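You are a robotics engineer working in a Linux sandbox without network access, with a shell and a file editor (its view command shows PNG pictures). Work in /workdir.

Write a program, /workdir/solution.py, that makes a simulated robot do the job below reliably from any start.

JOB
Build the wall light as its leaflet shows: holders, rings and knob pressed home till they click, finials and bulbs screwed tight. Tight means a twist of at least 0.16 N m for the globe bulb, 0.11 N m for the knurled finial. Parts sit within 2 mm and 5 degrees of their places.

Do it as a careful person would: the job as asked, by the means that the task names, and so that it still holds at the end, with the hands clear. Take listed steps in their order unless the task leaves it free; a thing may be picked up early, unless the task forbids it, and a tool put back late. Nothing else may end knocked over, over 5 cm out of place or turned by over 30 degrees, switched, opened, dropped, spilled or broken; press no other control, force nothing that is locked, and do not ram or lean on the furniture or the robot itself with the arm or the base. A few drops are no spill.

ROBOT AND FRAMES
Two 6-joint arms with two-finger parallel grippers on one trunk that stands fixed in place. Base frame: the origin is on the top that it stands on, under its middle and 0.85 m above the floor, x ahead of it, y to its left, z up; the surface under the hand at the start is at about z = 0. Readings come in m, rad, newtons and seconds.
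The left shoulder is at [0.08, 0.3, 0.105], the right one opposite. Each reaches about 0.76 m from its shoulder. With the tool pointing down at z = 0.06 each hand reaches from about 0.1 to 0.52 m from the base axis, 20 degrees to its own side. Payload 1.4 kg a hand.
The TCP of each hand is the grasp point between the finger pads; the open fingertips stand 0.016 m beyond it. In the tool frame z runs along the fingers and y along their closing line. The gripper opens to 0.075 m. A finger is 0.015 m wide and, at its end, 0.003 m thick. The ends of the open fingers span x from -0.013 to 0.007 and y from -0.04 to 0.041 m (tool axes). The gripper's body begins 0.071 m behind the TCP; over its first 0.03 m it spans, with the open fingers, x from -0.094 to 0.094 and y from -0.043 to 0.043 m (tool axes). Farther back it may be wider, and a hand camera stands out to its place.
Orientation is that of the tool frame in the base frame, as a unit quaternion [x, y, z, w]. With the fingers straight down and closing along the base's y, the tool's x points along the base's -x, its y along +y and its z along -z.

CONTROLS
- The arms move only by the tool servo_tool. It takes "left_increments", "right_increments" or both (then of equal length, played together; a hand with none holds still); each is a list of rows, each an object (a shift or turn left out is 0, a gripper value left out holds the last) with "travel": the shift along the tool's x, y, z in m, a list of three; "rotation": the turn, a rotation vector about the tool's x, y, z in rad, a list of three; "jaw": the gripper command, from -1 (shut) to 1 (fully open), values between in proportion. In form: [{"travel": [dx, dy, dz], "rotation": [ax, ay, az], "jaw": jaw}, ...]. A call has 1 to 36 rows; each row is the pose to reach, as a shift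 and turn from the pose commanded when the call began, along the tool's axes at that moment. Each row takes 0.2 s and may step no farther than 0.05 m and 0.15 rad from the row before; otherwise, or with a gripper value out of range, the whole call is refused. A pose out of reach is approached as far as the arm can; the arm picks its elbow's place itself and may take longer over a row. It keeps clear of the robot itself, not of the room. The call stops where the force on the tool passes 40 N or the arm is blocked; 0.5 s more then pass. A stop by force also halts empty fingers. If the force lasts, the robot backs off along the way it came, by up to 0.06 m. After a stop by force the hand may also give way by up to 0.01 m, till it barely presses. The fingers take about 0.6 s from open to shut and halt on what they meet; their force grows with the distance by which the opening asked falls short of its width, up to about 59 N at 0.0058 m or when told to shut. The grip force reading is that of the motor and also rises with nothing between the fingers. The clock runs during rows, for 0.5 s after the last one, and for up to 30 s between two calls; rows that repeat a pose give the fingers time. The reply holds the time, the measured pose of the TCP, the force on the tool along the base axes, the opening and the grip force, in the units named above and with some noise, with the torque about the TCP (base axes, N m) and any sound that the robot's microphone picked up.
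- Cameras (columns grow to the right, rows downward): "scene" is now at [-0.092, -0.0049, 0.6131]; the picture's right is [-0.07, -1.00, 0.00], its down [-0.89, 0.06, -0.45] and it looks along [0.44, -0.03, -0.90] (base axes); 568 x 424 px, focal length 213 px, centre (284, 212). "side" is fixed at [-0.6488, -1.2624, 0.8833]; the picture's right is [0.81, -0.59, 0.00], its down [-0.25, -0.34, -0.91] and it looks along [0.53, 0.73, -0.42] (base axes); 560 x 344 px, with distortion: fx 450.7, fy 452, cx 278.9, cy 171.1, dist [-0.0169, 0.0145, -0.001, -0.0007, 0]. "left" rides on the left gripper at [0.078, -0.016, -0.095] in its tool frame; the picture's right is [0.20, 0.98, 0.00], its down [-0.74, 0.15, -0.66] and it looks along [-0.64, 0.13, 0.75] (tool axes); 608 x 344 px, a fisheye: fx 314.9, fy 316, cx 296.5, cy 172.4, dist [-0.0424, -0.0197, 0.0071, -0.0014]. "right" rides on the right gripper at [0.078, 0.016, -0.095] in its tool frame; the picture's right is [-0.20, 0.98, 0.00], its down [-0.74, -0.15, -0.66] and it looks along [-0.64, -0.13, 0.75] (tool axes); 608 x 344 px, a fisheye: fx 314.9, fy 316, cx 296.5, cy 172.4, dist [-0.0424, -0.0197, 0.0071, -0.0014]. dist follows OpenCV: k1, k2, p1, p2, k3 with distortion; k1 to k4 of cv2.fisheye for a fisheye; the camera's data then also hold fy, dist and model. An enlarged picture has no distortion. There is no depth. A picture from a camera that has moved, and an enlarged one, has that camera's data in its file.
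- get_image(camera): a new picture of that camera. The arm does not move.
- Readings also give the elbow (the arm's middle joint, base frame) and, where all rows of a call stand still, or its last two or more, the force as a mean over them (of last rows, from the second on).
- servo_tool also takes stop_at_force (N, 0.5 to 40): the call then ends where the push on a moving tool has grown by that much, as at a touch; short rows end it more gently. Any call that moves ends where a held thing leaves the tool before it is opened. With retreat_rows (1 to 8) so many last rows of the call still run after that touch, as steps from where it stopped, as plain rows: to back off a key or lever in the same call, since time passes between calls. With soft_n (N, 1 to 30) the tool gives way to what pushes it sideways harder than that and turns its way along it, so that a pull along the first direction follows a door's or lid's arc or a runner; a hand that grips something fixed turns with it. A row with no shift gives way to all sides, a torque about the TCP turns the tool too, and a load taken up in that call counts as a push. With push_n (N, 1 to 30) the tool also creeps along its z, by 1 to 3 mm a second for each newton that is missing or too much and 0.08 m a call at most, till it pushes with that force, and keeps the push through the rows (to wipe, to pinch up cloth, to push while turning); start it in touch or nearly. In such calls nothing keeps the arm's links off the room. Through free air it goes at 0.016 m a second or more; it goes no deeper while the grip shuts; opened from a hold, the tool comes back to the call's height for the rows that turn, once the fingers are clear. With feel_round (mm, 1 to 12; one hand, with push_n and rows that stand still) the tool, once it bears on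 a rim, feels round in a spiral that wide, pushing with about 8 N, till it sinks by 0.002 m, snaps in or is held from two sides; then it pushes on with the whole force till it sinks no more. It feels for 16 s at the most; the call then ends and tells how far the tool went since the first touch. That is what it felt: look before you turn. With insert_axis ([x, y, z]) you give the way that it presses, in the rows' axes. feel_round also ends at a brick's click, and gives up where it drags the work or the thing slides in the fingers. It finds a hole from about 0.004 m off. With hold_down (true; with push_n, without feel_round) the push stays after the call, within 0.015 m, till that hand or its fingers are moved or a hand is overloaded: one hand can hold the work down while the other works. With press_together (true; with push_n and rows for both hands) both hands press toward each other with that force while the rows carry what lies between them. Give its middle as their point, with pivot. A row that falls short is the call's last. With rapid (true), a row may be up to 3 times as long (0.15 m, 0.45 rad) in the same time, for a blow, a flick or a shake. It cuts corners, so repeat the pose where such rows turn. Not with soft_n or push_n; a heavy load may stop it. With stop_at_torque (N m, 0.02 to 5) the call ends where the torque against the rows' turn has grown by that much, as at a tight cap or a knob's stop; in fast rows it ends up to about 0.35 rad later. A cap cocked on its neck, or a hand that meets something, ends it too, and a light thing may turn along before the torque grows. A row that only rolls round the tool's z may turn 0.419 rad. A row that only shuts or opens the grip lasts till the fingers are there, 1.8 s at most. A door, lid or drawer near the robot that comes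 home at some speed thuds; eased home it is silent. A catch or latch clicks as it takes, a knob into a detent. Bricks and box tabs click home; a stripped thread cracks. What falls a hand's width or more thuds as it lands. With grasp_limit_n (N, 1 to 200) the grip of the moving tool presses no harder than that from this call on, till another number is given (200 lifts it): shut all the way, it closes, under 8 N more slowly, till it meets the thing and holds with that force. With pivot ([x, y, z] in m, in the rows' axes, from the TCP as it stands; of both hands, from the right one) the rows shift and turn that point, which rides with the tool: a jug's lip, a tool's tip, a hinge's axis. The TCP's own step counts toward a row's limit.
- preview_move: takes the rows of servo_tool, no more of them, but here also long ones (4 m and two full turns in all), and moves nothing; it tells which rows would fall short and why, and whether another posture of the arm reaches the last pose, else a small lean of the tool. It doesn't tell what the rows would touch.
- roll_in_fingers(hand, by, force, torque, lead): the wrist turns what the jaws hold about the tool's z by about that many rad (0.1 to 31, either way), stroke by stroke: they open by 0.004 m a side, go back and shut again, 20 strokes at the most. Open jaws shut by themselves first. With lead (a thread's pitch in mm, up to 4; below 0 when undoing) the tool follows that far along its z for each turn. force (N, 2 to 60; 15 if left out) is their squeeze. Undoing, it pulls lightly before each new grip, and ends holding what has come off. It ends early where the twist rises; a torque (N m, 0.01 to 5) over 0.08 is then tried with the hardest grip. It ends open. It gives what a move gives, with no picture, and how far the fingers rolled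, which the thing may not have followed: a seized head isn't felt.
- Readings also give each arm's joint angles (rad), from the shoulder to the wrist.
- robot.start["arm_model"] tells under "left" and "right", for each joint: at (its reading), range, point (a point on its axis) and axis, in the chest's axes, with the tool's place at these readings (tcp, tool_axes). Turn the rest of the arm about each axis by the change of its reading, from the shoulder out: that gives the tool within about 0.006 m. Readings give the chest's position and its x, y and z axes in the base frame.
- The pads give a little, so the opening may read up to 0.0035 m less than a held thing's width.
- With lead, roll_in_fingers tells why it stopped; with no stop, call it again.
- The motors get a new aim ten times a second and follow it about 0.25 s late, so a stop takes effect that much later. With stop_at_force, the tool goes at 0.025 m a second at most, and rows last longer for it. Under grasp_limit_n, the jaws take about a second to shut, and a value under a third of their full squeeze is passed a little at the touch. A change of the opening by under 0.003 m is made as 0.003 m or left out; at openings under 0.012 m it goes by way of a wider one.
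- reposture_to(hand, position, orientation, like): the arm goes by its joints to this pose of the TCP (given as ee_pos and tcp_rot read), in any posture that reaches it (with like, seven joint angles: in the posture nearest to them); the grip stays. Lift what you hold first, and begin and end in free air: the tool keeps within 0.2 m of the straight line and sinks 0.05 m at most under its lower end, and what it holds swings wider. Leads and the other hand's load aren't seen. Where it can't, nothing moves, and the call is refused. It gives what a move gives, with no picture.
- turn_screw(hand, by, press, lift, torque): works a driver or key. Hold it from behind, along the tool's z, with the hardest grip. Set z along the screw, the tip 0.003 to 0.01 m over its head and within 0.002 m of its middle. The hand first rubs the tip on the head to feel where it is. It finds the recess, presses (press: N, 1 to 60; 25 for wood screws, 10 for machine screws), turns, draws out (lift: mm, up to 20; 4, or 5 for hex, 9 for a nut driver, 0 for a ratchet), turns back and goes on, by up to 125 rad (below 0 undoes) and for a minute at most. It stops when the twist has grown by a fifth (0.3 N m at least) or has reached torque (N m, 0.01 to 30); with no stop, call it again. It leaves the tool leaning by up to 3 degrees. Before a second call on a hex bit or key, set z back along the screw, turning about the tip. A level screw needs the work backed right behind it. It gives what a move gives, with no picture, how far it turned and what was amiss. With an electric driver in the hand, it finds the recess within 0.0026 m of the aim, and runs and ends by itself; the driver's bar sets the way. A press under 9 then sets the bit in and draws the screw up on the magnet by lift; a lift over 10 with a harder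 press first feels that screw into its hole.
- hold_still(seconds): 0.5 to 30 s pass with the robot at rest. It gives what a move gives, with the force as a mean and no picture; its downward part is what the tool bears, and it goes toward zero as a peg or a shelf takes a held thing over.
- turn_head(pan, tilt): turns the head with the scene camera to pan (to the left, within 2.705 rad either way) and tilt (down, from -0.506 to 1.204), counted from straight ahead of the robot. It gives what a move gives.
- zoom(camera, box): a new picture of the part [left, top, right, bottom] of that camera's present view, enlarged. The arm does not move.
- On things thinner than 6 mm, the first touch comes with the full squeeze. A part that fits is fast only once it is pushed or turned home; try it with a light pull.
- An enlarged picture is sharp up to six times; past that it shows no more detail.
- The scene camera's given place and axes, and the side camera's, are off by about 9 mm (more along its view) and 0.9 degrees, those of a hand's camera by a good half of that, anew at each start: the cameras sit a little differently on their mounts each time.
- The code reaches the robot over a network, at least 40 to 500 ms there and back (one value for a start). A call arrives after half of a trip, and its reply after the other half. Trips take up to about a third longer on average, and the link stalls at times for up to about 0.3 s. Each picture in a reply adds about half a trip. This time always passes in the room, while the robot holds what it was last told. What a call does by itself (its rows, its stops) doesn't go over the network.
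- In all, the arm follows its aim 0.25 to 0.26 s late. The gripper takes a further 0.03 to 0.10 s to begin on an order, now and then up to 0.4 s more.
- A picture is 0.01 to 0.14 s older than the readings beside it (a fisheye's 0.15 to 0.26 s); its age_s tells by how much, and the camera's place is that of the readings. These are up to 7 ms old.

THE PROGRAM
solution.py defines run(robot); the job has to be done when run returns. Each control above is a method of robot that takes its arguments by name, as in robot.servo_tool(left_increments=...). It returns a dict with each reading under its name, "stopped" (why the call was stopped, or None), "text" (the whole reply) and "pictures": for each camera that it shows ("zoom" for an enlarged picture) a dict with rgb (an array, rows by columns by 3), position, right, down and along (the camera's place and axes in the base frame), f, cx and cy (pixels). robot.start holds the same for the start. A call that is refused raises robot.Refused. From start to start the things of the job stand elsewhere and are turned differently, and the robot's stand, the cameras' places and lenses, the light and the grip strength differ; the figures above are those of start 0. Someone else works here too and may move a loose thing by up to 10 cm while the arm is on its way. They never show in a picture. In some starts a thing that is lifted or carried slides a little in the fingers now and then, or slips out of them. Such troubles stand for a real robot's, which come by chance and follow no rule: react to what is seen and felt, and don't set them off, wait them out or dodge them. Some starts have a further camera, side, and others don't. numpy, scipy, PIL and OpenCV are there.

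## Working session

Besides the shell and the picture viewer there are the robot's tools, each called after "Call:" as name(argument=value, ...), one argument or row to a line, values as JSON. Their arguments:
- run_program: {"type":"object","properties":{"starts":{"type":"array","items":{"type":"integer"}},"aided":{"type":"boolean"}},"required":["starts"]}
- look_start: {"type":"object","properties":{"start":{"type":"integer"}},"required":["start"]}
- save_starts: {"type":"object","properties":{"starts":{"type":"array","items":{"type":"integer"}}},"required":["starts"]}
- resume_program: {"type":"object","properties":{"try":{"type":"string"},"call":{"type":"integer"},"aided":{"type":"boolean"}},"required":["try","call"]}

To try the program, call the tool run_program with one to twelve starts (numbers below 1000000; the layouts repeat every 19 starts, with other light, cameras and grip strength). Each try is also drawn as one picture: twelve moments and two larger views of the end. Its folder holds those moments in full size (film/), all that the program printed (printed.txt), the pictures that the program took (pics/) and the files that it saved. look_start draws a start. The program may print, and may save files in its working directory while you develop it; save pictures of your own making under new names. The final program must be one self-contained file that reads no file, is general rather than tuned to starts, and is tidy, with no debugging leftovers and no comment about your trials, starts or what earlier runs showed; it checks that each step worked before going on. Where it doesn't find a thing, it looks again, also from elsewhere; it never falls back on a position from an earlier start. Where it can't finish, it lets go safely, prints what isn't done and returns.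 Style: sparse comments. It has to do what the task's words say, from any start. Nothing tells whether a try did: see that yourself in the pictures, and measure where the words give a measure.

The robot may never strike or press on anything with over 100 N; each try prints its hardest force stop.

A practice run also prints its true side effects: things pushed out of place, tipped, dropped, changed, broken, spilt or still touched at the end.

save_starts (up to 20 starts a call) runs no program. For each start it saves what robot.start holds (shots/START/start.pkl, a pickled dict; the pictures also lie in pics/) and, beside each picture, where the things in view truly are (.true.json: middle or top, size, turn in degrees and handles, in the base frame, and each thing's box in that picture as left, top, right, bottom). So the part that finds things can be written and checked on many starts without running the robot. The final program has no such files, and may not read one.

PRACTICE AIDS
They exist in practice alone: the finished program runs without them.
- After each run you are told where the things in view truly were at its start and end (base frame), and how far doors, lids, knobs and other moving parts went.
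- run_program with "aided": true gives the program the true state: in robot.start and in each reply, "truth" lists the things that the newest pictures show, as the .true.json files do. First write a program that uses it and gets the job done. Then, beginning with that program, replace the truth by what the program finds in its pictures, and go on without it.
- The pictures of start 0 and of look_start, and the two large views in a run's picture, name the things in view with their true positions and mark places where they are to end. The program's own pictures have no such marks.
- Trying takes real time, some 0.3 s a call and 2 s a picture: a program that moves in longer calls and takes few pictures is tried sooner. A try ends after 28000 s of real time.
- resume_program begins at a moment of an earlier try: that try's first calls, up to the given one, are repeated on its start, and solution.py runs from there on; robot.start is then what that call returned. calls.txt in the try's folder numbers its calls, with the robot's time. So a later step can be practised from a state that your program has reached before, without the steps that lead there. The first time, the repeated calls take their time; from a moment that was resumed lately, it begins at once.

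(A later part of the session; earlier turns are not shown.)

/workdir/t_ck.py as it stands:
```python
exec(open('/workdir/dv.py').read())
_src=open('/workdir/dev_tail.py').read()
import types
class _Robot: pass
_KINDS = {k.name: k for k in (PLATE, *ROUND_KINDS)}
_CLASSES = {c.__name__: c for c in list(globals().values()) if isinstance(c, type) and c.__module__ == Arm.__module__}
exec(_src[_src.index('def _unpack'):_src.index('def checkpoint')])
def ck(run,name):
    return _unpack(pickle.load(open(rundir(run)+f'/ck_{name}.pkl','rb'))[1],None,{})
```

```bash
cd /workdir && cat src/h_handler.py
```

```text
# ---------------------------------------------------------------- handling

TIP, HOVER, SET_RISE, MOST_LEAN, DETOUR, SHAVES = 0.016, 0.035, 0.025, 54, 1.0, (0.001, -0.002, -0.005)
Stance = collections.namedtuple('Stance', 'cost tool gap')
Plan = collections.namedtuple('Plan', 'cost arm thing clasp pick target put')


def cheapest(options):
    return min(filter(None, options), key=lambda option: option.cost, default=None)


@functools.cache
def clasps(kind, most_lean):
    """The tool's poses in the frame of a part that it holds, with their costs. For a mere move, lean hardly counts and
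    a long part may be taken by its ends; to fit a bulb, the camera should see its cap."""
    move = most_lean > MOST_LEAN
    worth = lambda lean: 0.1 * abs(lean * RAD) if move else abs(lean * RAD) + (kind is BULB) * (2 if lean < 0 else 0.4 * (lean < 10))
    options = [(worth(lean) + 0.15 * k + abs(skew), kind.grip, lean, skew, depth)
               for lean in range(-174, 181, 6) if abs(lean) <= most_lean for k, depth in enumerate(kind.depths)
               for skew in ((0, -0.6, 0.6) if move and kind is BULB else (0,))]
    if move and kind in (HOLDER, FINIAL):
        options += [(0.8, kind.height / 2, 90, skew * RAD, kind.depths[1]) for skew in (-90, 90)]
    return [(cost, tool_pose(EZ * grip, 0, lean * RAD) @ spin(skew) @ shift(x=0.002, z=depth - TIP))
            for cost, grip, lean, skew, depth in sorted(options)]


def ways_round(kind, T):
    """The part's pose turned about its axis in each way that it may be taken, with a cost."""
    if kind is PLATE:
        return [(T, 0), (T @ spin(math.pi), 0)]
    if T[2, 2] > 0.9 or T[2, 2] < -0.9:
        return [(T @ spin(k * math.pi / 12), 0) for k in range(24)]
    y = unit(cross(EZ, T[:3, 2]))
    T = pose(np.c_[cross(y, T[:3, 2]), y, T[:3, 2]], T[:3, 3])
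    return [(T @ spin(half + a), abs(a)) for half in (0, math.pi) for a in (0, -0.25, 0.25, -0.5, 0.5)]


def nearest_like(kind, T, target):
    """The target, turned about its axis to be as like T as it can."""
    x = inv(target)[:3, :3] @ between(T[:3, 2], target[:3, 2]) @ T[:3, 0]
    turn = math.atan2(x[1], x[0])
    return target @ spin(round(turn / math.pi) * math.pi if kind is PLATE else turn)


def deepest(arm, q, kind, T):
    """The posture that is commanded to bring a part to T: beyond q where it is pressed home there."""
    return q + arm.pressing(q, 28) if kind in (HOLDER, RING, KNOB) and T[2, 3] > SLAB_TOP else q


class Handler(Surveyor):
    """Picks parts up and sets them down."""

    def __init__(self, robot):
        super().__init__(robot)
        self.least, self.stances = SHAVES[0], {}
        self.start_afresh()

    def start_afresh(self):
        self.lost, self.search = None, None
        for arm in self.arms:
            arm.refused = []

    def stance(self, arm, space, kind, T, G, rise):
        """The handiest pose of the tool for a part at T, held at G, that is free for a straight rise."""
        key = arm, T.tobytes(), G.tobytes(), rise, self.least
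        if key not in self.stances:
            self.stances[key] = self.best_stance(arm, space, kind, T, G, rise, self.least)
        return self.stances[key]

    @staticmethod
    def best_stance(arm, space, kind, T, G, rise, least):
        options, best, width = [], Stance(math.inf, None, None), kind.span(inv(G))
        tight = lambda gap: (max(0, 0.009 - gap) / 0.008) ** 2 if gap > least else math.inf
        for turned, cost in ways_round(kind, T):
            tool = turned @ G
            q = arm.solve(tool, 0.05) if tool[2, 2] < -0.35 else None
            top = None if q is None else arm.solve(shift(z=rise) @ tool, 0.04)
            if top is not None and all(abs(top - refused).max() > 0.15 for refused in arm.refused):
                cramped = max(0, 0.15 - min(arm.chain.margin(q), arm.chain.margin(top)))
                options.append((cost + 1.5 * (1 + tool[2, 2]) + 3 * cramped + 0.1 * abs(q[5]), tool, q, top))
        for cost, tool, q, top in sorted(options, key=lambda o: o[0]):
            if cost >= best.cost - 0.02:
                break
            sight = np.linspace(apply(tool, arm.eye[:3, 3]), tool[:3, 3], 12)[:-2] + 0.5 * rise * EZ
            cost += 0.5 * (space.gap(np.c_[sight, np.full(10, 0.006)]) < 0)
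            room = guard_gap(arm, arm.chain.frames(deepest(arm, q, kind, T)), width)
            for extra, play in ((0, 0.016), (0.1, 0.01), (0.25, 0.006), (0.5, 0.0045)):
                opening, gap = min(0.075, width + play), room
                for s in (0, 0.15, 0.35, 0.65, 1):
                    if cost + extra + tight(gap) < best.cost - 0.02:
                        gap = min(gap, space.hand_gap(arm, q + s * (top - q), opening, T=shift(z=s * rise) @ tool))
                if cost + extra + tight(gap) < best.cost - 0.02:
                    best = Stance(cost + extra + tight(gap), tool, opening)
                if gap < least - 0.04:
                    break
        return best if best.gap else None

    def plan(self, arm, thing, targets, rise, most_lean, start=None):
        """The handiest way for this arm to take a thing, from where it is or from start, straight to a (cost, pose) target."""
        kind, space, best = thing.kind, self.bench.space(arm, [thing], others=False), None
        doubt = 0.3 * thing.strikes + 2 * max(0, 0.7 - thing.score)
        for cost, G in clasps(kind, most_lean):
            for more, target in targets:
                more += doubt + cost
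                pick = (best is None or more < best.cost) and self.stance(arm, space, kind, thing.T if start is None else start, G, HOVER)
                put = pick and (best is None or more + pick.cost < best.cost) and self.stance(arm, space, kind, target, G, rise)
                best = cheapest([best, put and Plan(more + pick.cost + put.cost, arm, thing, G, pick, target, put)])
        return best

    def rests(self, thing, arms, lying):
        """Poses on clear ground, handy for these arms, in which a thing may stand, or lie with its top toward the last arm."""
        bench, kind, spots = self.bench, thing.kind, []
        space = Space(bench.furniture() + [s for t in bench.things if t is not thing for s in t.solids()])
        for xy in (vec(x, y) for x in np.arange(0.1, bench.back, 0.02) for y in np.arange(*bench.ends, 0.02)):
            reach = [norm(xy - arm.foot[:2, 3]) for arm in arms]
            floors = {bench.floor(xy + d) for d in itertools.product((-0.035, 0.035), repeat=2)}
            if min(reach) > 0.19 and max(reach) < 0.48 and norm(xy) > 0.17 and len(floors) == 1:
                gap = space.gap(np.array([[*xy, bench.floor(xy) + 0.025, 0.02]]))
                cost = 3 * max(abs(r - 0.3) for r in reach) + 15 * (Space.FAR - gap) + 0.3 * norm(xy - thing.centre[:2])
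                if gap > kind.radius - 0.008:
                    spots.append((cost + 0.2 * (lying and not bench.floor(xy)), xy))
        used = []
        for _, xy in sorted(spots, key=lambda s: s[0]):
            if len(used) < 4 and all(norm(xy - other) > 0.05 for other in used):
                used.append(xy)
                bearing = math.atan2(*(arms[-1].foot[:2, 3] - xy)[::-1])
                bearings = bearing + (vec(0, -1.2, 1.2, -1.9, 1.9) if kind is BULB else vec(0, -1, 1))
                postures = [(t * RAD, a) for t in kind.lies[:1] or [88] * int(thing.T[2, 2] < -0.5) for a in bearings] if lying else [(0, 0)]
                for T in (kind.resting(xy, bench.floor(xy), *posture) for posture in postures):
                    rim = apply(T, kind.rim)
                    level = kind is not PLATE or all(bench.floor(p + (p - xy) / 4) == bench.floor(xy) for p in rim[:, :2])
                    if level and (lying or kind is not BULB) and space.gap(np.c_[rim, np.zeros(len(rim))]) > 0.006:
                        yield T

    def detour(self, thing, ideal, direct, lying):
        """The handiest way to set a thing down where direct(thing, pose) has a plan for it, or where it can be stood up."""
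        def onward(rest):
            if thing.kind is BULB or not lying:
                return direct(thing, rest)
            xy = thing.kind.centre(rest)[:2]
            return self.plan(ideal.arm, thing, [(DETOUR + ideal.cost, thing.kind.resting(xy, self.bench.floor(xy)))], SET_RISE, 90, rest)

        plans = []
        for arm in self.arms:
            space = self.bench.space(arm, [thing], others=False)
            if any(self.stance(arm, space, thing.kind, thing.T, G, HOVER) for _, G in clasps(thing.kind, 180)):
                ways = [(onward(rest), rest) for rest in self.rests(thing, (arm, ideal.arm), lying)]
                targets = [(DETOUR + way.cost + 0.02 * k, rest) for k, (way, rest) in enumerate(ways) if way]
                plans.append(self.plan(arm, thing, targets, SET_RISE, 180))
        return cheapest(plans)

    def handiest(self, thing, target, rise):
        """The plan that suits target best, wherever the thing is now; a closer shave where there is no other."""
        self.stances = {}
        for self.least in SHAVES:
            plan = cheapest(self.plan(arm, thing, [(0, target)], rise, MOST_LEAN, target) for arm in self.arms)
            if plan:
                return plan
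        raise Trouble(f'no hand reaches the place of the {thing.kind.name}')

    def choose(self, things, target, rise, spare_lean):
        """The next move with one of these things: straight to target where that is handy, else to a rest on the way."""
        ideal = self.handiest(things[0], target, rise)
        for k, self.least in enumerate(SHAVES[SHAVES.index(self.least):]):
            lean = min(MOST_LEAN, abs(math.asin(ideal.clasp[0, 2])) / RAD + spare_lean + 12 * k + 1)
            direct = lambda thing, start=None: cheapest(self.plan(arm, thing, [(0, target)], rise, lean, start) for arm in self.arms)
            plan = cheapest(map(direct, things))
            for lying, bearable in ((False, 1.5), (True, 3.5)):
                if plan is None or plan.cost > ideal.cost + bearable:
                    plan = cheapest([plan, *(self.detour(thing, ideal, direct, lying) for thing in things)])
            if plan:
                return plan
        return None

    def inspect(self, arm, thing):
        """Looks at a thing from close by."""
        kind = thing.kind
        distance, radius = (0.3, 0.16) if kind is PLATE else (0.17, kind.height / 2 + 0.03)
        axis = thing.T[:3, 2] if kind is HOLDER and not thing.upright else None
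        if self.stand_over(arm, thing.centre, distance, axis):
            return self.refind(arm, thing, self.view_from_hand(arm, thing.centre, radius), thorough=True)
        thing.sure = True
        return True

    def refind(self, arm, thing, view, thorough=False):
        """Corrects a thing's pose from a close view; True where it is about as it was thought to be."""
        kind, before, bench = thing.kind, copy.copy(thing), self.bench
        among = [(bench.assembly(), bench.board)] if thing.askew else None
        view = view.without(*among[0]) if among else view
        fits = [rest_fit(view, kind, thing.T, 0.005 if among else 0.003, 5000 if among else 1500, among)]
        doubtful = thorough or not fits[0] or fits[0].score < (0.8 if kind is KNOB else 0.6)
        if doubtful and kind is not PLATE and (among or bench.open_ground(thing.centre[:2], 0.1)):
            others = [(t.kind, t.T) for t in bench.things if t is not thing and (t.kind.tint == kind.tint if t.fitted else t.likely)]
            near = lambda xy: np.linalg.norm(xy - before.centre[:2], axis=-1) < 0.025
            fits += spot(view, kind, bench.floor, near, others, 2, among)
        fit = max(filter(None, fits), key=lambda f: f.score + 0.03 * (f is fits[0]), default=None)
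        log('refind', kind.name, [f and round(f.score, 2) for f in fits], fit and (kind.centre(fit.T) - before.centre) * 1e3, fit and fit.T[:3, 2], fit and fit.sure)
        if fit and thing.score > 0.8 and norm(kind.centre(fit.T) - thing.centre) < 0.004:
            fit.score = max(fit.score, 0.85 * fit.quality)
        if not fit or fit.score < (0.62 if bench.outskirts(thing.centre[:2]) else 0.5):
            self.lose(thing)
            return False
        thing.seen(fit)
        return norm(thing.centre - before.centre) < 0.008 and angle_of(thing.T[:3, 2], before.T[:3, 2]) < 0.25

    def lose(self, thing, fell=False):
        """Forgets a thing; the next search begins where it was, unless it was only a doubtful find."""
        self.bench.things.remove(thing)
        fell = fell or self.bench.on_board(thing.centre[:2])
        if fell or thing.score > 0.8:
            thing.askew = thing.askew or fell
            self.lost, self.search = thing, None

    def recheck(self, arm, thing):
        kind = thing.kind
        size = 0.11 if kind is PLATE else max(kind.radius, kind.height / 2) + 0.02
        return self.refind(arm, thing, self.view_from_hand(arm, thing.centre, size))

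    def take(self, plan, recheck):
        """Shuts the fingers on the planned thing; False where it has to be planned anew."""
        arm, thing, kind = plan.arm, plan.thing, plan.thing.kind
        self.make_room(arm)
        if (thing.askew or not thing.upright) and (thing.sharpness < 3500 or not thing.sure) and not self.inspect(arm, thing):
            return False
        taken, planned = plan.pick.tool @ inv(plan.clasp), arm.solve(shift(z=HOVER) @ plan.pick.tool)
        above = arm.solve(shift(z=HOVER) @ nearest_like(kind, taken, thing.T) @ plan.clasp, 0.01)
        wide = min(0.075, plan.pick.gap + 0.02 * (guard_gap(arm, arm.chain.frames(planned), 0.075) > 0.015))
        if above is None or not self.travel(arm, above, gap=wide, rest=2, then=[arm.solve(plan.pick.tool)]):
            arm.refused.append(planned)
            return False
        if not recheck(arm, thing):
            if thing not in self.bench.things:
                arm.refused.append(planned)
            return False
        tool = nearest_like(kind, taken, thing.T) @ plan.clasp
        reach = min(HOVER, kind.height - kind.grip + kind.depths[0] + 0.004 if thing.upright else kind.radius + 0.012)
        stopped = arm.glide(shift(z=reach) @ tool, gap=plan.pick.gap)
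        arm.settle(shift(z=reach) @ tool, 0.001)
        stopped = stopped or arm.glide(shift(z=0.004) @ tool, pace=0.008) or arm.glide(tool, rest=0)
        log('at part', stopped, (arm.tool[:3, 3] - tool[:3, 3]) * 1e3, arm.force)
        if not stopped and arm.tool[2, 3] - tool[2, 3] < 0.005:
            arm.settle(tool, 0.001, tries=2)
        if not stopped and norm(arm.tool[:3, 3] - tool[:3, 3]) < 0.0035:
            hold = inv(arm.tool) @ nearest_like(kind, taken, thing.T)
            arm.grip(kind.squeeze)
            log('gripped', arm.opening, arm.reply[arm.name + '_grip_force'], (arm.tool[:3, 3] - tool[:3, 3]) * 1e3)
            if -0.005 < arm.opening - kind.span(hold) < 0.002:
                arm.held, arm.hold = thing, centred(kind, hold)
                return True
            arm.open(plan.pick.gap)
        else:
            arm.refused.append(planned)
        arm.glide(shift(z=HOVER) @ tool)
        thing.sharpness, thing.strikes = 1, thing.strikes + 1
        return False

    def pick(self, plan):
        if self.take(plan, self.recheck):
            plan.arm.glide(shift(z=0.012) @ plan.arm.tool, shift(z=HOVER) @ plan.arm.tool)
        return self.holding(plan.arm)

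    def holding(self, arm):
        """Is the part still in the fingers? One that has slipped out is forgotten."""
        if arm.held and arm.empty:
            log('LOST', arm.held.kind.name, arm.opening, arm.tool[:3, 3] * 1e3)
            arm.held.T = arm.tool @ arm.hold
            self.lose(arm.held, fell=True)
            arm.held = None
        return arm.held is not None

    def sight_held(self, arm):
        """Measures how the part sits in the fingers."""
        kind = arm.held.kind
        size = 0.1 if kind is PLATE else max(kind.radius, kind.height / 2) + 0.012
        view = arm.look(apply(arm.tool, apply(arm.hold, EZ * kind.height / 2) + 0.02 * EX * (kind is PLATE)), size)
        view.cov = np.zeros((6, 6))
        about = adjoint(inv(arm.hold) @ pose(p=apply(arm.hold, EZ * kind.grip)))
        T, shape, fits = view.T @ inv(arm.eye) @ arm.hold, kind.outside if kind is BULB else kind.shape, []
        tilt = 0.001 if axis_hidden(view, kind, T) else 0.03 if kind.height > 0.03 else 0.008
        for doubt, tilt in ((1, tilt), (4, 0.1 if tilt > 0.001 else tilt)):
            skew = tilt if kind is BULB else 0.008
            spread = about * vec(0.0012 * doubt, 0.0005, 0.001 * doubt, skew, tilt, skew)
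            fits += filter(None, [find(view, shape, T, spread, tries=1500 * doubt)])
        log('held', kind.name, *('%.2f %s' % (f.quality, np.linalg.solve(about, untwist(inv(arm.hold) @ arm.eye @ f.C)) * 1e3) for f in fits))
        fit = max(fits, key=lambda f: f.quality - (0.1 if f.quality > 0.7 else 0.2) * fits.index(f), default=None)
        if fit and fit.quality > 0.42:
            arm.hold = arm.eye @ fit.C
            return True
        return False

    def carry(self, arm, target, rise):
        """Brings the held part over target and measures it there; gives the stance, or None."""
        for _ in range(4):
            hold = arm.hold
            stance = self.best_stance(arm, self.bench.space(arm, [arm.held]), arm.held.kind, target, inv(hold), rise, self.least - 0.004)
            if stance is None:
                break
            above, inward = arm.solve(shift(z=rise) @ stance.tool), 0.004 * unit(arm.foot[:2, 3] - target[:2, 3])
            below = [arm.solve(shift(*aside) @ stance.tool, -0.1) for aside in (0 * inward, inward)]
            arrived = self.travel(arm, above, rest=2, then=[deepest(arm, q, arm.held.kind, target) for q in below if q is not None])
            if not self.holding(arm):
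                break
            if not arrived:
                arm.refused.append(above)
            elif not self.sight_held(arm) or norm(arm.hold[:3, 3] - hold[:3, 3]) < 0.003:
                return stance
        return None

    def tool_for(self, arm, target):
        """The tool's pose, the nearest to its present one, that puts the held part at target."""
        return nearest_like(arm.held.kind, arm.tool @ arm.hold, target) @ inv(arm.hold)

    def release(self, arm, rise):
        """Opens the fingers as far as they have room, and lifts them off."""
        thing, tool, space = arm.held, arm.tool, self.bench.space(arm, [arm.held])
        gap = max((thing.kind.span(arm.hold) + play for play in (0.012, 0.008, 0.0045)),
                  key=lambda gap: min(0.003, space.hand_gap(arm, arm.q, gap)) + 0.05 * gap)
        thing.T, arm.held = tool @ arm.hold, None
        arm.open(gap)
        log('release', gap, arm.opening)
        if arm.glide(shift(z=0.01) @ tool, shift(z=rise) @ tool):
            arm.glide(tool @ shift(z=-rise))

    def set_down(self, arm, targets):
        """Sets the held part down in the first of these poses that the arm can reach."""
        thing = arm.held
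        for target in targets:
            if self.carry(arm, target, SET_RISE):
                tool = self.tool_for(arm, target)
                arm.glide(shift(z=0.005) @ tool)
                arm.settle(shift(z=0.005) @ tool, 0.002, tries=2)
                stopped = arm.glide(shift(z=-0.002) @ tool, pace=0.004, free=False)
                log('set down', (arm.tool[:3, 3] - tool[:3, 3]) * 1e3, arm.force)
                if stopped or arm.tool[2, 3] - tool[2, 3] > 0.007:
                    arm.glide(shift(z=SET_RISE) @ tool)
                elif self.holding(arm):
                    self.release(arm, SET_RISE)
                    thing.T = shift(*(thing.centre - thing.kind.centre(target))[:2]) @ target
                    thing.askew, thing.sharpness = False, 1000
            if not self.holding(arm):
                return
        raise Trouble(f'there is no place to put the {thing.kind.name} down')

    def resorts(self, arm):
        """All poses in which the held part might be set down; the one that it came from is the plate's first choice."""
        thing = arm.held
        return itertools.chain([thing.T] * (thing.kind is PLATE), self.rests(thing, [arm], False), self.rests(thing, [arm], True), [thing.T])

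    def locate(self, kind, near):
        """The parts of a kind to choose from, fallen ones before all others; looks for one that is missing."""
        bench, lost = self.bench, self.lost
        if kind in bench.missing():
            self.search = self.search or self.searches(kind, lost.centre if lost else near, lost if lost and lost.askew else None)
            any(kind not in bench.missing() for _ in self.search)
        things = sorted((t for t in bench.loose(kind) if t.likely), key=lambda t: t.strikes - t.score)
        if not things:
            raise Trouble(f'no {kind.name} is to be found')
        return [t for t in things if t.askew] or things

    def advance(self, things, target, rise, spare_lean):
        """Makes one move with one of these things; gives the arm that then holds it ready for target, or None."""
        plan = self.choose(things, target, rise, spare_lean)
        if plan is None:
            log('no plan', things[0].kind.name, [t.centre * 1e3 for t in things])
            self.make_room(min(self.arms, key=lambda arm: norm(arm.foot[:3, 3] - things[0].centre)))
            things[0].strikes += 2
            self.inspect(self.busy, things[0])
            return None
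        log('plan', plan.thing.kind.name, plan.arm.name, 'direct' * (plan.target is target), 'cost %.2f' % plan.cost, plan.thing.centre * 1e3, 'lean %.0f' % (math.atan2(plan.clasp[0, 2], -plan.clasp[2, 2]) / RAD), '%.2f %.3f %.2f %.3f' % (plan.pick.cost, plan.pick.gap, plan.put.cost, plan.put.gap), plan.thing.kind.centre(plan.target) * 1e3, self.least)
        if self.pick(plan) and plan.target is not target:
            self.set_down(plan.arm, itertools.chain([plan.target], self.resorts(plan.arm)))
        return plan.arm if plan.arm.held else None


def centred(kind, hold):
    """How a part at hold, in the tool's frame, sits once the fingers have shut on it."""
    R, endwise = hold[:3, :3], kind.span(hold) != kind.width
    grip, across = (kind.height / 2, R[:, 2]) if endwise else (kind.grip, R[:, 1])
    if endwise or kind is PLATE:
        R = between(across, EY * np.sign(across[1])) @ R
    elif kind is not BULB:
        R = between(R[:, 2], unit(R[:, 2] * (1, 0, 1))) @ R
    return pose(R, apply(hold, EZ * grip) * (1, 0, 1)) @ shift(z=-grip)
```

```bash
cd /workdir && cat src/d_arm.py; cat lg.py | head -40
```

```text
# -------------------------------------------------------------------- arms

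class Trouble(Exception):
    pass


def fisheye_pixel(lens, d):
    r = math.hypot(d[0], d[1]) + 1e-9
    a = math.atan2(r, d[2])
    a *= 1 + sum(k * a ** (2 * i + 2) for i, k in enumerate(lens['dist']))
    return vec(lens['f'] * a * d[0] / r + lens['cx'], lens['fy'] * a * d[1] / r + lens['cy'])


class Arm:
    """Moves one arm in true coordinates; its reading errors are learnt with its own camera."""
    PLAY = vec(2.6, 0.7, 0.5, 0.7, 0.8, 1.2) * 1e-3
    DRAG = vec(4, 6, 7.5, 5.5, 5, 5) * 1e-3
    STIFF = vec(80, 80, 80, 10, 10, 10)
    # joint offsets, sag per N m, the mount's twist and the camera's twist
    USUAL = np.r_[np.zeros(6), 0, 6e-4, 1.5e-3, 4.5e-3, 0.011, 0, 0, 0, -0.004, 0, -0.014, 0, np.zeros(6)]
    DOUBT = np.r_[0.012, 0.012, 0.016, 0.05, 0.035, 0.04, 1e-6, 4e-4, 1.5e-3, 2e-3, 3e-3, 1e-6,
                  0.015, 0.011, 0.005, 0.007, 0.009, 0.01, 0.004, 0.004, 0.006, 0.006, 0.006, 0.004]

    def __init__(self, robot, name):
        self.robot, self.name = robot, name
        self.chain = Chain(robot.start['arm_model'][name], vec(*robot.start['chest position']))
        self.lens = robot.start['pictures'][name]
        self.body = Space([rod(0 * EZ, vec(*robot.start['pictures']['scene']['position']), 0.03), drum(np.eye(4), 0.06, 0, 0.04),
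                           *(s for k in (1, -1) for s in mount_solids(shift(*self.chain.base[:2] * (1, k)), 0.007))])
        self.q, self.slack, self.bias = None, np.zeros(6), np.zeros(6)
        self.held, self.hold, self.gap, self.clicked, self.refused = None, None, 0.075, False, []
        self.note(robot.start)
        self.command = self.chain.fk(self.q)
        self.plain_eye = inv(self.command) @ camera_pose(self.lens)
        self.forget()

    def forget(self):
        self.sights, self.cov, self.wood = [], np.diag(self.DOUBT ** 2), WOOD
        self.adopt(self.USUAL.copy())

    def adopt(self, x):
        self.x = x
        self.mount = pose(p=self.chain.base) @ twist(x[12:18]) @ pose(p=-self.chain.base)
        self.unmount, self.eye = inv(self.mount), twist(x[18:]) @ self.plain_eye
        self.foot = shift(*apply(self.mount, self.chain.base)[:2])

    def note(self, reply):
        get = lambda key: reply[f'{self.name}_{key}']
        q = self.chain.ik(pose(Rotation.from_quat(get('tcp_rot')).as_matrix(), get('ee_pos')))
        self.moved_to(vec(*get('joint angles'))[self.chain.used] if q is None else q)
        self.reply, self.opening = reply, get('opening')
        self.force, self.torque = vec(*get('ft_force')), vec(*get('ft_torque'))

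    def moved_to(self, q):
        if self.q is not None:
            self.slack = np.clip(self.slack + (q - self.q) / (self.PLAY + 0.001), -1, 1)
        self.q = q

    def bent(self, q, slack=0.0):
        return q + self.x[:6] + self.x[6:12] * self.chain.weight(q) - self.PLAY * slack

    def pose_at(self, q, slack=0.0):
        return self.mount @ self.chain.fk(self.bent(q, slack))

    @property
    def tool(self):
        return self.pose_at(self.q, self.slack)

    def solve(self, T, margin=0.03):
        """The joint readings at which the tool is truly at T, or None."""
        q = self.chain.ik(self.unmount @ T)
        if q is None or self.chain.margin(q - self.x[:6]) < margin - 0.02:
            return None
        q = q - self.x[:6]
        q = q - self.x[6:12] * self.chain.weight(q)
        return q if self.chain.margin(q) >= margin else None

    def sensitivity(self, q, slack=0.0):
        """The camera's pose and its twist, about the origin, for each number of the model."""
        points, axes, T = self.chain.axes(self.bent(q, slack))
        joints = adjoint(self.mount) @ np.c_[np.cross(points, axes), axes].T
        T = self.mount @ T
        return T @ self.eye, np.c_[joints, joints * self.chain.weight(q),
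                                   adjoint(self.mount @ pose(p=self.chain.base)), adjoint(T)]

    def learn(self, fit, T=None):
        """Refits the model with one more sight of a thing at T, or of the fingers."""
        floor = vec(4, 4, 4, 30, 20, 15) * 1e-4 if T is not None else vec(4, 2, 5, 20, 20, 20) * 1e-4
        weight = np.linalg.inv(4 * np.linalg.inv(fit.info + np.eye(6)) + np.diag(floor ** 2))
        self.sights.append((fit.view.q, fit.view.slack, fit.C, T, weight))
        for _ in range(3):
            H, b = np.diag(self.DOUBT ** -2.0), (self.USUAL - self.x) / self.DOUBT ** 2
            for q, slack, C, T, weight in self.sights:
                if T is None:
                    error, A = untwist(self.eye @ C), np.eye(6, 24, 18)
                else:
                    camera, A = self.sensitivity(q, slack)
                    error, A = untwist(inv(T) @ camera @ C), adjoint(inv(T)) @ A
                H, b = H + A.T @ weight @ A, b - A.T @ weight @ error
            self.cov = np.linalg.inv(H)
            self.adopt(self.x + self.cov @ b)

    def look(self, point, radius):
        """An enlarged picture of the ball round point, with the fingers masked."""
        d = apply(inv(self.tool @ self.eye), point)
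        centre = np.clip(fisheye_pixel(self.lens, d), (12, 4), (596, 340))
        half = min(max(self.lens['f'] * math.atan(radius / norm(d)), 50), 210)
        size = np.minimum((half, 0.6 * half), np.minimum(centre, vec(608, 344) - centre))
        box = [int(round(v)) for v in np.r_[centre - size, centre + size]]
        view = View(self.robot.zoom(camera=self.name, box=box)['pictures']['zoom'])
        q = self.chain.ik(view.told @ inv(self.plain_eye))
        if q is not None:
            self.moved_to(q)
        view.q, view.slack, view.wood = self.q, self.slack, self.wood
        view.T, A = self.sensitivity(self.q, self.slack)
        repeat = adjoint(self.tool) * vec(4, 4, 4, 15, 15, 15) * 1e-4
        view.cov = A @ self.cov @ A.T + repeat @ repeat.T
        for corners in finger_hulls(self.opening):
            view.block(apply(view.T @ inv(self.eye), corners))
        return view

    @property
    def empty(self):
        return self.opening < self.held.kind.span(self.hold) - 0.007

    def load(self):
        """Points of what the fingers hold, in the tool's frame, as balls of no size."""
        if self.held:
            return np.c_[apply(self.hold, self.held.kind.rim), np.zeros(len(self.held.kind.rim))]

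    def rows(self, poses, **jaw):
        moves = [untwist(inv(self.command) @ T).round(7).tolist() for T in poses]
        return {self.name + '_increments': [dict(travel=v[:3], rotation=v[3:], **jaw) for v in moves]}

    def allows(self, path):
        """Would the robot's own guard let the arm run through these joint waypoints?"""
        poses = self.spaced([q + self.bias for q in path], 0.04)
        try:
            return 'would meet' not in self.robot.preview_move(**self.rows(poses[::-1 - len(poses) // 36][::-1]))['text']
        except self.robot.Refused:
            return True

    def play(self, poses, gap=None, **options):
        """Plays commanded poses, given as the arm reads them; tells why it stopped, if it did."""
        if gap is not None:
            self.gap = min(max(gap, 0.0), 0.075)
        for first in range(0, len(poses), 36):
            batch, jaw = poses[first:first + 36], {} if gap is None else {'jaw': self.gap / 0.0375 - 1}
            reply = self.robot.servo_tool(**self.rows(batch, **jaw), **options)
            self.command = batch[-1]
            self.note(reply)
            self.clicked |= any(sound in reply['text'].lower() for sound in ('snap', 'click'))
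            stopped = reply['stopped'] or ('out of reach' if 'out of reach' in reply['text'] else None)
            if stopped:
                self.relax()
                return stopped
        return None

    def relax(self):
        """Commands the pose that the arm is in."""
        self.command = self.chain.fk(self.q + self.bias)
        try:
            self.note(self.robot.reposture_to(hand=self.name, position=self.command[:3, 3].tolist(), orientation=Rotation
                                              .from_matrix(self.command[:3, :3]).as_quat().tolist()))
        except self.robot.Refused:
            pass

    def spaced(self, path, pace, turn=0.14):
        """Rows along joint waypoints, easing in and out."""
        path = [self.chain.ik(self.command)] + list(path)
        fine = np.array([path[0]] + [a + (b - a) * s for a, b in zip(path, path[1:])
                                     for s in np.linspace(0, 1, 2 + int(abs(b - a).max() / 0.02))[1:]])
        poses = [self.chain.fk(q) for q in fine]
        steps = [max(norm(B[:3, 3] - A[:3, 3]) / pace, norm(rot_of(A, B)) / turn) for A, B in zip(poses, poses[1:])]
        done = np.r_[0, np.cumsum(steps)] + 1e-9 * np.arange(len(poses))
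        widths = [0.5] + [1] * math.ceil(done[-1] - 1.4) + [0.6, 0.3] if done[-1] > 1.4 else [1] * math.ceil(done[-1])
        marks = np.cumsum(widths) / sum(widths) * done[-1]
        return [self.chain.fk([np.interp(m, done, column) for column in fine.T]) for m in marks]

    def follow(self, path, rest=1, **options):
        """Runs through joint waypoints, leading the last one by the joints' drag."""
        last = path[-1] - ([self.q] + path)[-2]
        way = np.where(abs(last) > 0.03, np.sign(last), 0)
        self.slack = np.where(way, way, self.slack)
        rows = self.spaced(path[:-1] + [path[-1] + self.bias + self.DRAG * way], 0.04)
        stopped = self.play(rows + rows[-1:] * rest, **options)
        return stopped or self.arrived(path[-1], way, 0.7)

    def arrived(self, goal, way, gain):
        """Learns the sag from a move through free air, unless something has held the arm back."""
        if abs(goal - self.q).max() > 0.06:
            self.relax()
            return 'held back'
        self.bias = (self.bias + gain * abs(way) * (goal - self.q)).clip(-0.04, 0.04)
        return None

    def glide(self, *poses, pace=0.012, turn=0.14, push=0.0, free=True, rest=1, **options):
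        """Moves in straight lines through true poses, leading each joint by its drag; push presses down at the end."""
        start, at, path, way = self.tool, self.q, [], np.zeros(6)
        for goal in poses:
            count = 1 + int(max(norm(goal[:3, 3] - start[:3, 3]) / 0.008, norm(rot_of(start, goal)) / 0.06))
            for k in range(count):
                want = self.solve(blend(start, goal, (k + 1) / count), 0.0)
                if want is None:
                    return 'out of reach'
                want = want + self.PLAY * self.slack
                want = want + self.PLAY * (np.clip(self.slack + (want - self.q) / 0.001, -1, 1) - self.slack)
                way = np.where(abs(want - at) > 0.0008, np.sign(want - at), 0)
                path.append(want + self.bias + self.DRAG * way)
                at = np.where(way, want, at)
            start = goal
        if push:
            path.append(path[-1] + self.pressing(want, push))
        rows = self.spaced(path, pace, turn)
        stopped = self.play(rows + rows[-1:] * rest, **options)
        return stopped or (self.arrived(want, way, 0.6) if free else None)

    def pressing(self, q, force):
        """How far beyond q the joints are to be commanded to press down with this force."""
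        return -force * self.chain.jacobian(q)[2] / self.STIFF

    def settle(self, T, tolerance, point=0 * EZ, tries=4):
        """Brings a point of the tool to within tolerance, sideways, of where it is at T."""
        for _ in range(tries):
            off = apply(self.tool, point) - apply(T, point)
            if norm(off[:2]) < tolerance and abs(off[2]) < 0.0015 and norm(rot_of(self.tool, T)) < 0.008:
                break
            self.glide(T, rest=0)

    def grip(self, squeeze):
        self.play([self.command] * 2, 0.0, grasp_limit_n=squeeze)

    def open(self, gap):
        if abs(gap - self.gap) > 0.002:
            self.play([self.command], gap)
# python3 lg.py run:start [from_call [to_call]] [-a] : condensed log
import sys,glob,re
a=[x for x in sys.argv[1:] if x[0]!='-']; r,s=a[0].split(':')
d=sorted(glob.glob(f'/workdir/runs/{int(r):03d}_start{s}'))[0]
lo=int(a[1]) if len(a)>1 else 0; hi=int(a[2]) if len(a)>2 else 10**9
skip=() if '-a' in sys.argv else ('sight ','fingers','model ','stroke','at part None','gripped','checkpoint','press ','lower ','heard: snap','board 0','board [','place 0','probe','torque grew','set down','held ','stops so far')
if '-b' in sys.argv: skip+=('refind','sweep','score')
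for l in open(d+'/log.txt'):
    m=re.match(r'\s*(\d+)\s+([\d.]+)\s+([\d.]+) (.*)',l)
    if not m:
        if 'Error' in l or 'File' in l: print(l[:150].rstrip())
        continue
    if lo<=int(m[1])<=hi and not any(k in m[4] for k in skip):
        t=re.sub(r'np.float64\(([^)]*)\)',r'\1',m[4]); t=re.sub(r'(\d+\.\d{3})\d+',r'\1',t); t=re.sub(r' +',' ',t).replace('[ ','[').replace(' ]',']')
        print(m[1],t[:150])
```

```bash
cd /workdir && grep -n "plan plate" -A62 runs/038_start56/log.txt | cut -c1-210 | head -90
```

```text
125: 272  574.6 145.4 plan plate left direct cost 0.71 [409.12 595.21  13.67] lean 6 0.39 0.062 0.21 0.066 [291.73 306.49  36.  ] 0.001
126- 274  580.0 145.8 refind plate [np.float64(0.8)] [ 0.65 -0.02 -1.  ] [-0.  0.  1.] True
127- 281  588.8 145.8 at part None [0.29 0.43 2.13] [1.8 0.9 1.8]
128- 283  590.9 145.8 gripped 0.0558 33.5 [ 0.6  -0.14 -2.11]
129- 287  597.7 147.1 held plate 0.85 [-0.35  0.21  0.56 -4.41 -4.36  1.15] 0.85 [-0.36  0.22  0.62 -4.36 -5.07  1.54]
130- 288  597.7 147.4 board 0.72 94 [-0.74  0.85 -0.69 -0.23 -0.69 -3.97]
131- 293  604.0 148.6 held plate 0.89 [ 0.04 -0.    0.02 -0.05 -1.32  0.57] 0.89 [ 0.03 -0.    0.02 -0.14 -1.36  0.56]
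132- 294  604.0 148.9 board 0.7 157 [-0.65 -0.25 -1.64  0.04  0.66 -1.03]
133- 295  607.1 148.9 hover [ 0.39  0.07 35.5   0.13 -2.92  0.75]
134- 297  618.7 149.0 wiggle [32.4 26.4] [ 0.97  0.23 32.62] [ 0.3 -0.6  2.8]
135- 299  631.5 149.0 wiggle [28.4 26.4] [ 1.01  0.3  31.33] [-0.3 -0.2  1.3]
136- 300  638.4 149.1 wiggle [31.33 33.4 ] [-0.1   0.04 33.28] [ 1.9 -0.9 -2.1]
137- 301  639.7 149.1 RESULT 0.7 35 False
138- 305  645.3 150.5 held plate 0.87 [ -0.08   0.02   0.     0.57 -26.85  -0.8 ] 0.86 [ -0.08   0.01   0.06  -1.82 -28.66  -0.02]
139- 306  645.3 150.8 board 0.77 122 [ 0.45  0.13 -1.05 -0.13 -0.37 -0.43]
140- 311  651.7 152.0 held plate 0.88 [-0.02 -0.02  0.07 -1.32 -3.04  0.8 ] 0.87 [-0.01 -0.02  0.08 -1.47 -3.27  0.9 ]
141- 312  651.7 152.3 board 0.67 161 [-0.54 -0.24 -1.49  0.08 -0.39  2.34]
142- 316  657.7 152.3 hover [-0.08  0.01 34.43 -0.48  0.51  0.46]
143- 318  670.3 152.4 wiggle [32.4 26.4] [ 1.29  0.29 32.42] [ 0.4 -1.6  3. ]
144- 320  684.9 152.5 wiggle [28.4 26.4] [ 1.28  1.39 31.73] [-0.2 -0.8  1. ]
145- 321  692.2 152.5 wiggle [31.73 33.4 ] [ 0.31  0.47 34.43] [ 1.6 -1.  -2.2]
146- 322  693.5 152.5 RESULT 1.2 35 False
147- 326  699.1 153.9 held plate 0.90 [ -0.1    0.01  -0.03   0.49 -15.55  -1.08] 0.90 [ -0.11   0.02  -0.     0.32 -16.38  -0.69]
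148- 327  699.1 154.2 board 0.82 117 [-0.06  0.16 -1.43 -0.17 -0.34 -1.81]
149- 329  702.8 155.2 held plate 0.89 [-0.   -0.05 -0.01 -1.41 -1.59  1.24] 0.89 [-0.   -0.05 -0.01 -1.47 -1.67  1.26]
150- 330  702.8 155.6 board 0.69 159 [-0.14  0.06 -2.14 -0.2  -0.33 -0.65]
151- 334  708.4 155.6 hover [-0.79 -0.09 33.32  0.05  5.77 -0.75]
152- 336  719.0 155.6 wiggle [32.4 26.4] [ 0.88  0.4  32.78] [ 1.4 -0.6  3.6]
153- 338  730.4 155.7 wiggle [28.4 26.4] [ 0.97  0.27 32.18] [-1.3 -0.2  0.8]
154- 339  737.1 155.7 wiggle [32.18 33.4 ] [-1.31  0.28 35.62] [ 2.3  0.1 -1.7]
155- 340  738.4 155.7 RESULT 0.35 35 False
156- 344  743.9 156.6 held plate 0.88 [ -0.06   0.08   0.08  -0.95 -12.06  -1.12] 0.88 [ -0.07   0.08   0.1   -1.31 -12.73  -0.86]
157- 345  743.9 156.9 board 0.85 129 [ 0.22 -0.02 -0.99 -0.18 -0.27  1.84]
158- 349  749.0 157.9 held plate 0.88 [ 0.05 -0.07 -0.    0.08 -1.73  1.3 ] 0.88 [ 0.06 -0.06  0.    0.05 -1.83  1.33]
159- 350  749.0 158.2 board 0.74 181 [ 0.01  0.27 -1.86 -0.16 -1.39 -2.61]
160- 351  751.9 158.3 hover [ 0.31 -0.05 35.49 -1.2  -1.44 -1.09]
161- 353  763.5 158.3 wiggle [32.4 26.4] [-0.45  0.33 26.81] [0.  0.9 0. ]
162- 354  769.4 158.3 wiggle [26.4 16.6] [-0.89  0.66 17.65] [ 1.8 -0.1  0. ]
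163- 355  775.3 158.4 wiggle [16.6  6.8] [-0.3   0.75 14.94] [ 0.6 -0.2  6.2]
164- 356  781.2 158.4 wiggle [8.8 6.8] [-0.31  0.66 14.93] [-1.7  0.2  5.9]
165- 357  788.5 158.4 wiggle [8.8 6.8] [-0.28  0.92 14.95] [1.5 0.3 7.1]
166- 358  795.5 158.5 wiggle [14.95 33.4 ] [-0.82  0.74 32.79] [-0.7 -0.2 -3. ]
167- 359  796.8 158.5 RESULT 0.7 35 False
168- 363  802.4 159.7 held plate 0.84 [-0.    0.02 -0.06 -2.28  4.35 -1.34] 0.84 [-0.    0.02 -0.07 -2.29  4.63 -1.46]
169- 364  802.4 159.9 board 0.55 69 [-0.23  0.01 -0.81  0.01 -0.   -5.05]
170- 368  807.9 160.9 held plate 0.88 [-0.02 -0.02 -0.06  0.99 -0.89  1.14] 0.89 [-0.02 -0.02 -0.06  1.04 -0.92  1.15]
171- 369  807.9 161.1 board 0.72 167 [ 0.09 -0.7  -1.78 -0.03 -0.03  6.53]
172- 371  812.1 161.1 hover [-0.07 -0.39 33.79 -0.58 -0.97 -1.16]
173- 373  825.3 161.2 wiggle [32.4 26.4] [ 1.03  0.31 31.88] [2.1 0.1 3.9]
174- 375  839.9 161.2 wiggle [28.4 26.4] [ 0.76  1.   30.22] [-0.5  0.1  1.9]
175- 376  847.0 161.2 wiggle [30.22 33.4 ] [-0.78  0.42 31.85] [ 0.9 -0.1 -1.4]
176- 377  848.3 161.3 RESULT 1.2 35 False
177- 381  854.0 162.3 held plate 0.84 [ -0.13  -0.11  -0.26   0.53 -36.57  -3.08] 0.89 [ -0.12   0.05   0.16   2.2  -42.36  -0.65]
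178- 382  854.0 162.6 board 0.74 104 [ 0.23  0.36 -0.94 -0.27 -0.46  1.04]
179- 387  860.0 163.6 held plate 0.83 [ 0.04 -0.02 -0.02  0.5  -3.66  1.55] 0.83 [ 0.04 -0.01 -0.01  0.37 -3.81  1.57]
180- 388  860.0 163.8 board 0.76 165 [ 0.24 -0.3  -2.27 -0.1  -1.57 -1.6 ]
181- 389  862.9 163.8 hover [-0.35 -0.27 34.26 -2.69 -0.85 -1.95]
182- 391  873.7 163.9 wiggle [32.4 26.4] [-0.35 -0.08 26.83] [ 0.3  0.4 -0.6]
183- 392  880.0 163.9 wiggle [26.4 16.6] [ 0.02  0.44 16.98] [ 3.  -0.2  0.5]
184- 393  885.9 164.0 wiggle [16.6  6.8] [ 0.26 -0.02 15.61] [ 0.8 -0.3  7.6]
185- 394  892.4 164.0 wiggle [8.8 6.8] [ 0.2   0.12 15.63] [1.1 0.  7.8]
186- 395  899.7 164.0 wiggle [8.8 6.8] [ 0.18  0.44 15.18] [ 1.9 -0.5  6.7]
187- 396  906.6 164.1 wiggle [15.18 33.4 ] [-0.69  0.25 31.97] [ 0.6  0.  -2.8]
```

```bash
cd /workdir && cat t_v2.py && cat t_pl.py && cat dev_tail.py | head -120
```

```text
exec(open('/workdir/dv.py').read())
d=rundir(sys.argv[1]); lo,hi=int(sys.argv[2]),int(sys.argv[3])
cols=int(sys.argv[4]) if len(sys.argv)>4 else 4; k=float(sys.argv[5]) if len(sys.argv)>5 else .5
ims=[]
for f in sorted(glob.glob(d+'/view*.pkl')):
    x=pickle.load(open(f,'rb'))
    if lo<=x['call']<=hi: ims.append(shown(vload(d,x['n']),k))
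tile(ims,'/workdir/tmp/a.png',cols); print(len(ims))
exec(open('/workdir/t_ck.py').read())
import re
SHEET = Shape().block(mm(-120,-28,12.7),mm(120,28,16.3),[(mm(x,0),0.0122) for x in (-80,0,80)])
def tops(xs):
    s=Shape()
    for x in xs: s.circle(0.0088,0,-BLUE,(x,0),60).circle(0.0125,0,ANY,(x,0),60)
    return s
TOPS=tops((-.08,0,.08))
np.set_printoptions(precision=2)
ims=[]
for s in sys.argv[1:]:
    d=rundir(s); job=ck(s,'holder2'); bench=job.bench
    lines=open(d+'/log.txt').read().splitlines()
    calls=[int(l.split()[0]) for l in lines if 'held plate' in l]
    vs={}
    for f in sorted(glob.glob(d+'/view*.pkl')):
        x=pickle.load(open(f,'rb'))
        if x['call'] in calls: vs[x['call']]=vload(d,x['n'])
    for c in calls:
        v=vs[c]; T=bench.board@shift(0,.013,.028+STEPS[1].rise)
        if norm((v.T@inv(v.eye))[:3,3]-T[:3,3])>0.04: continue
        v.cov*=0
        p=find(v,PLATE.shape,T,np.diag([.002,.002,.002,.01,.04,.01]),tries=4000)
        t=find(v,TOPS,bench.board@shift(0,.013,HOLDER_TOP),np.diag([.0015,.0015,.001,.001,.003,.01]),[(SHEET,p.C)],1000)
        rel=untwist(inv(t.C)@p.C@shift(z=.013))*1e3
        nxt=[re.sub(' +',' ',l[18:70]) for l in lines if 'wiggle' in l and int(l.split()[0])>c][:1]
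        print(s,c,'%.2f %.2f %d'%(p.quality,t.quality,t.count),rel,nxt)
        im=marks(v,TOPS,t.C,[(SHEET,p.C)]); ims.append(im[:760,250:750])
tile(ims[:6],'/workdir/tmp/a.png',3)


# ---- development harness (not part of the final program)
import pickle, time, os, traceback, sys
np.set_printoptions(precision=2, suppress=True, linewidth=220)
_LOG = open('log.txt', 'w')
class _State: calls = 0; t = 0.0; views = 0; truth = None; cpu = time.process_time()
def log(*a): print('%4d %6.1f %5.1f' % (_State.calls, _State.t, time.process_time() - _State.cpu), *a, file=_LOG, flush=True)
_PLAIN = ('time_s', 'left_', 'right_', 'chest ', 'head pan', 'left joints allow', 'right joints allow')
class _Robot:
    def __init__(s, robot): s._r = robot; s.start = robot.start; s.Refused = robot.Refused
    def __getattr__(s, name):
        f = getattr(s._r, name)
        def call(**k):
            _State.calls += 1
            r = f(**k)
            _State.t = r.get('time_s', _State.t); _State.last = r
            if r.get('truth'): _State.truth = r['truth']
            extra = [l[:300] for l in r.get('text', '').splitlines() if 'stops so far' not in l and 'every row is in' not in l and name not in ('zoom', 'get_image') and not l.startswith(_PLAIN)]
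            if r.get('stopped') or extra: log('   *', name, r.get('stopped'), extra)
            return r
        return call
def _record(cls):
    plain = cls.look
    def look(self, *a, **k):
        v = plain(self, *a, **k); v.cam = getattr(self, 'name', 'scene'); v.n = _State.views; v.call = _State.calls
        v.truth = _State.last.get('truth'); v.opening = getattr(self, 'opening', None); v.eye = getattr(self, 'eye', None)
        _State.views += 1; _flush(); _PENDING.append(v)
        return v
    cls.look = look
_PENDING = []
def _flush():
    while _PENDING:
        v = _PENDING.pop(); d = {k: x for k, x in vars(v).items() if k != 'layers'}
        d['rgb'] = cv2.imencode('.png', v.rgb)[1]; d['blocked'] = cv2.imencode('.png', v.blocked)[1]
        pickle.dump(d, open('view%03d.pkl' % v.n, 'wb'))
_record(Arm); _record(Bench)
_KINDS = {k.name: k for k in (PLATE, *ROUND_KINDS)}
_CLASSES = {c.__name__: c for c in list(globals().values()) if isinstance(c, type) and c.__module__ == Arm.__module__}
def _pack(o, memo):
    if id(o) in memo: return memo[id(o)]
    if isinstance(o, Kind): return ('#kind', o.name)
    if isinstance(o, _Robot): return ('#robot',)
    if isinstance(o, (View, Fit)) or type(o).__name__ == 'generator': return None
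    if type(o).__name__ in _CLASSES:
        d = memo[id(o)] = {'#class': type(o).__name__}
        d.update({k: _pack(v, memo) for k, v in vars(o).items() if k != 'stances'}); return d
    if isinstance(o, (list, tuple)): return type(o)(_pack(v, memo) for v in o)
    if isinstance(o, dict): return {k: _pack(v, memo) for k, v in o.items() if k not in ('rgb', 'truth')}
    return o
def _unpack(o, robot, memo):
    if id(o) in memo: return memo[id(o)]
    if isinstance(o, tuple) and o and isinstance(o[0], str) and o[0][0] == '#': return robot if o[0] == '#robot' else _KINDS[o[1]]
    if isinstance(o, dict) and '#class' in o:
        name = o['#class']; cls = _CLASSES.get('Job', _CLASSES[name]) if name in ('Surveyor', 'Handler', 'Job') else _CLASSES[name]
        x = memo[id(o)] = object.__new__(cls)
        vars(x).update({k: _unpack(v, robot, memo) for k, v in o.items() if k != '#class'}); return x
    if isinstance(o, (list, tuple)): return type(o)(_unpack(v, robot, memo) for v in o)
    if isinstance(o, dict): return {k: _unpack(v, robot, memo) for k, v in o.items()}
    return o
def checkpoint(job, name):
    _flush(); pickle.dump((_State.calls, _pack(job, {})), open('ck_%s.pkl' % name, 'wb')); log('== checkpoint', name, 'call', _State.calls)
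def restore(robot, path):
    _State.calls, data = pickle.load(open(path, 'rb')); job = _unpack(data, robot, {}); _State.last = robot.start
    _State.views = 500; job.__class__ = Job
    for a in job.arms: a.refused = getattr(a, 'refused', []); a.clicked = False
    job.busy = getattr(job, 'busy', job.arms[0])
    for k, v in dict(least=0.001, lost=None, search=None, stances={}).items(): vars(job).setdefault(k, v)
    for t in job.bench.things:
        for k, v in dict(strikes=0, turned=0.0, askew=False).items(): vars(t).setdefault(k, v)
    return job
def show_things(bench):
    for t in sorted(bench.things, key=lambda t: t.kind.name):
        log('   ', t.kind.name, (t.centre * 1e3).round(1), 'axis', t.T[:3, 2].round(2), 'score %.2f sharp %.0f' % (t.score, t.sharpness), 'fitted' * t.fitted)
def run(robot):
    cv2.setNumThreads(1)
    robot = _Robot(robot)
    try:
        develop(robot)
    except Exception:
        log(traceback.format_exc()); print(traceback.format_exc()[-600:])
    finally:
        _flush(); log('end')
def go_on(job):
    try:
        if not job.bench.surveyed:
            job.survey(); show_things(job.bench); checkpoint(job, 'survey')
        for step in STEPS:
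            for k, at in enumerate(step.places):
                if not any(t.fitted and t.kind is step.kind and abs(t.place[0, 3] - at[0]) < 0.01 for t in job.bench.things):
                    job.fit(step, at); checkpoint(job, step.kind.name + str(k))
    except Trouble as e:
        log('TROUBLE', e); print(e); show_things(job.bench)
    left = job.finish(); print('left:', left); log('left:', left)
    job.bench.look(job.bench.board[:3, 3] + (0, 0, 0.05), 0.15)
```

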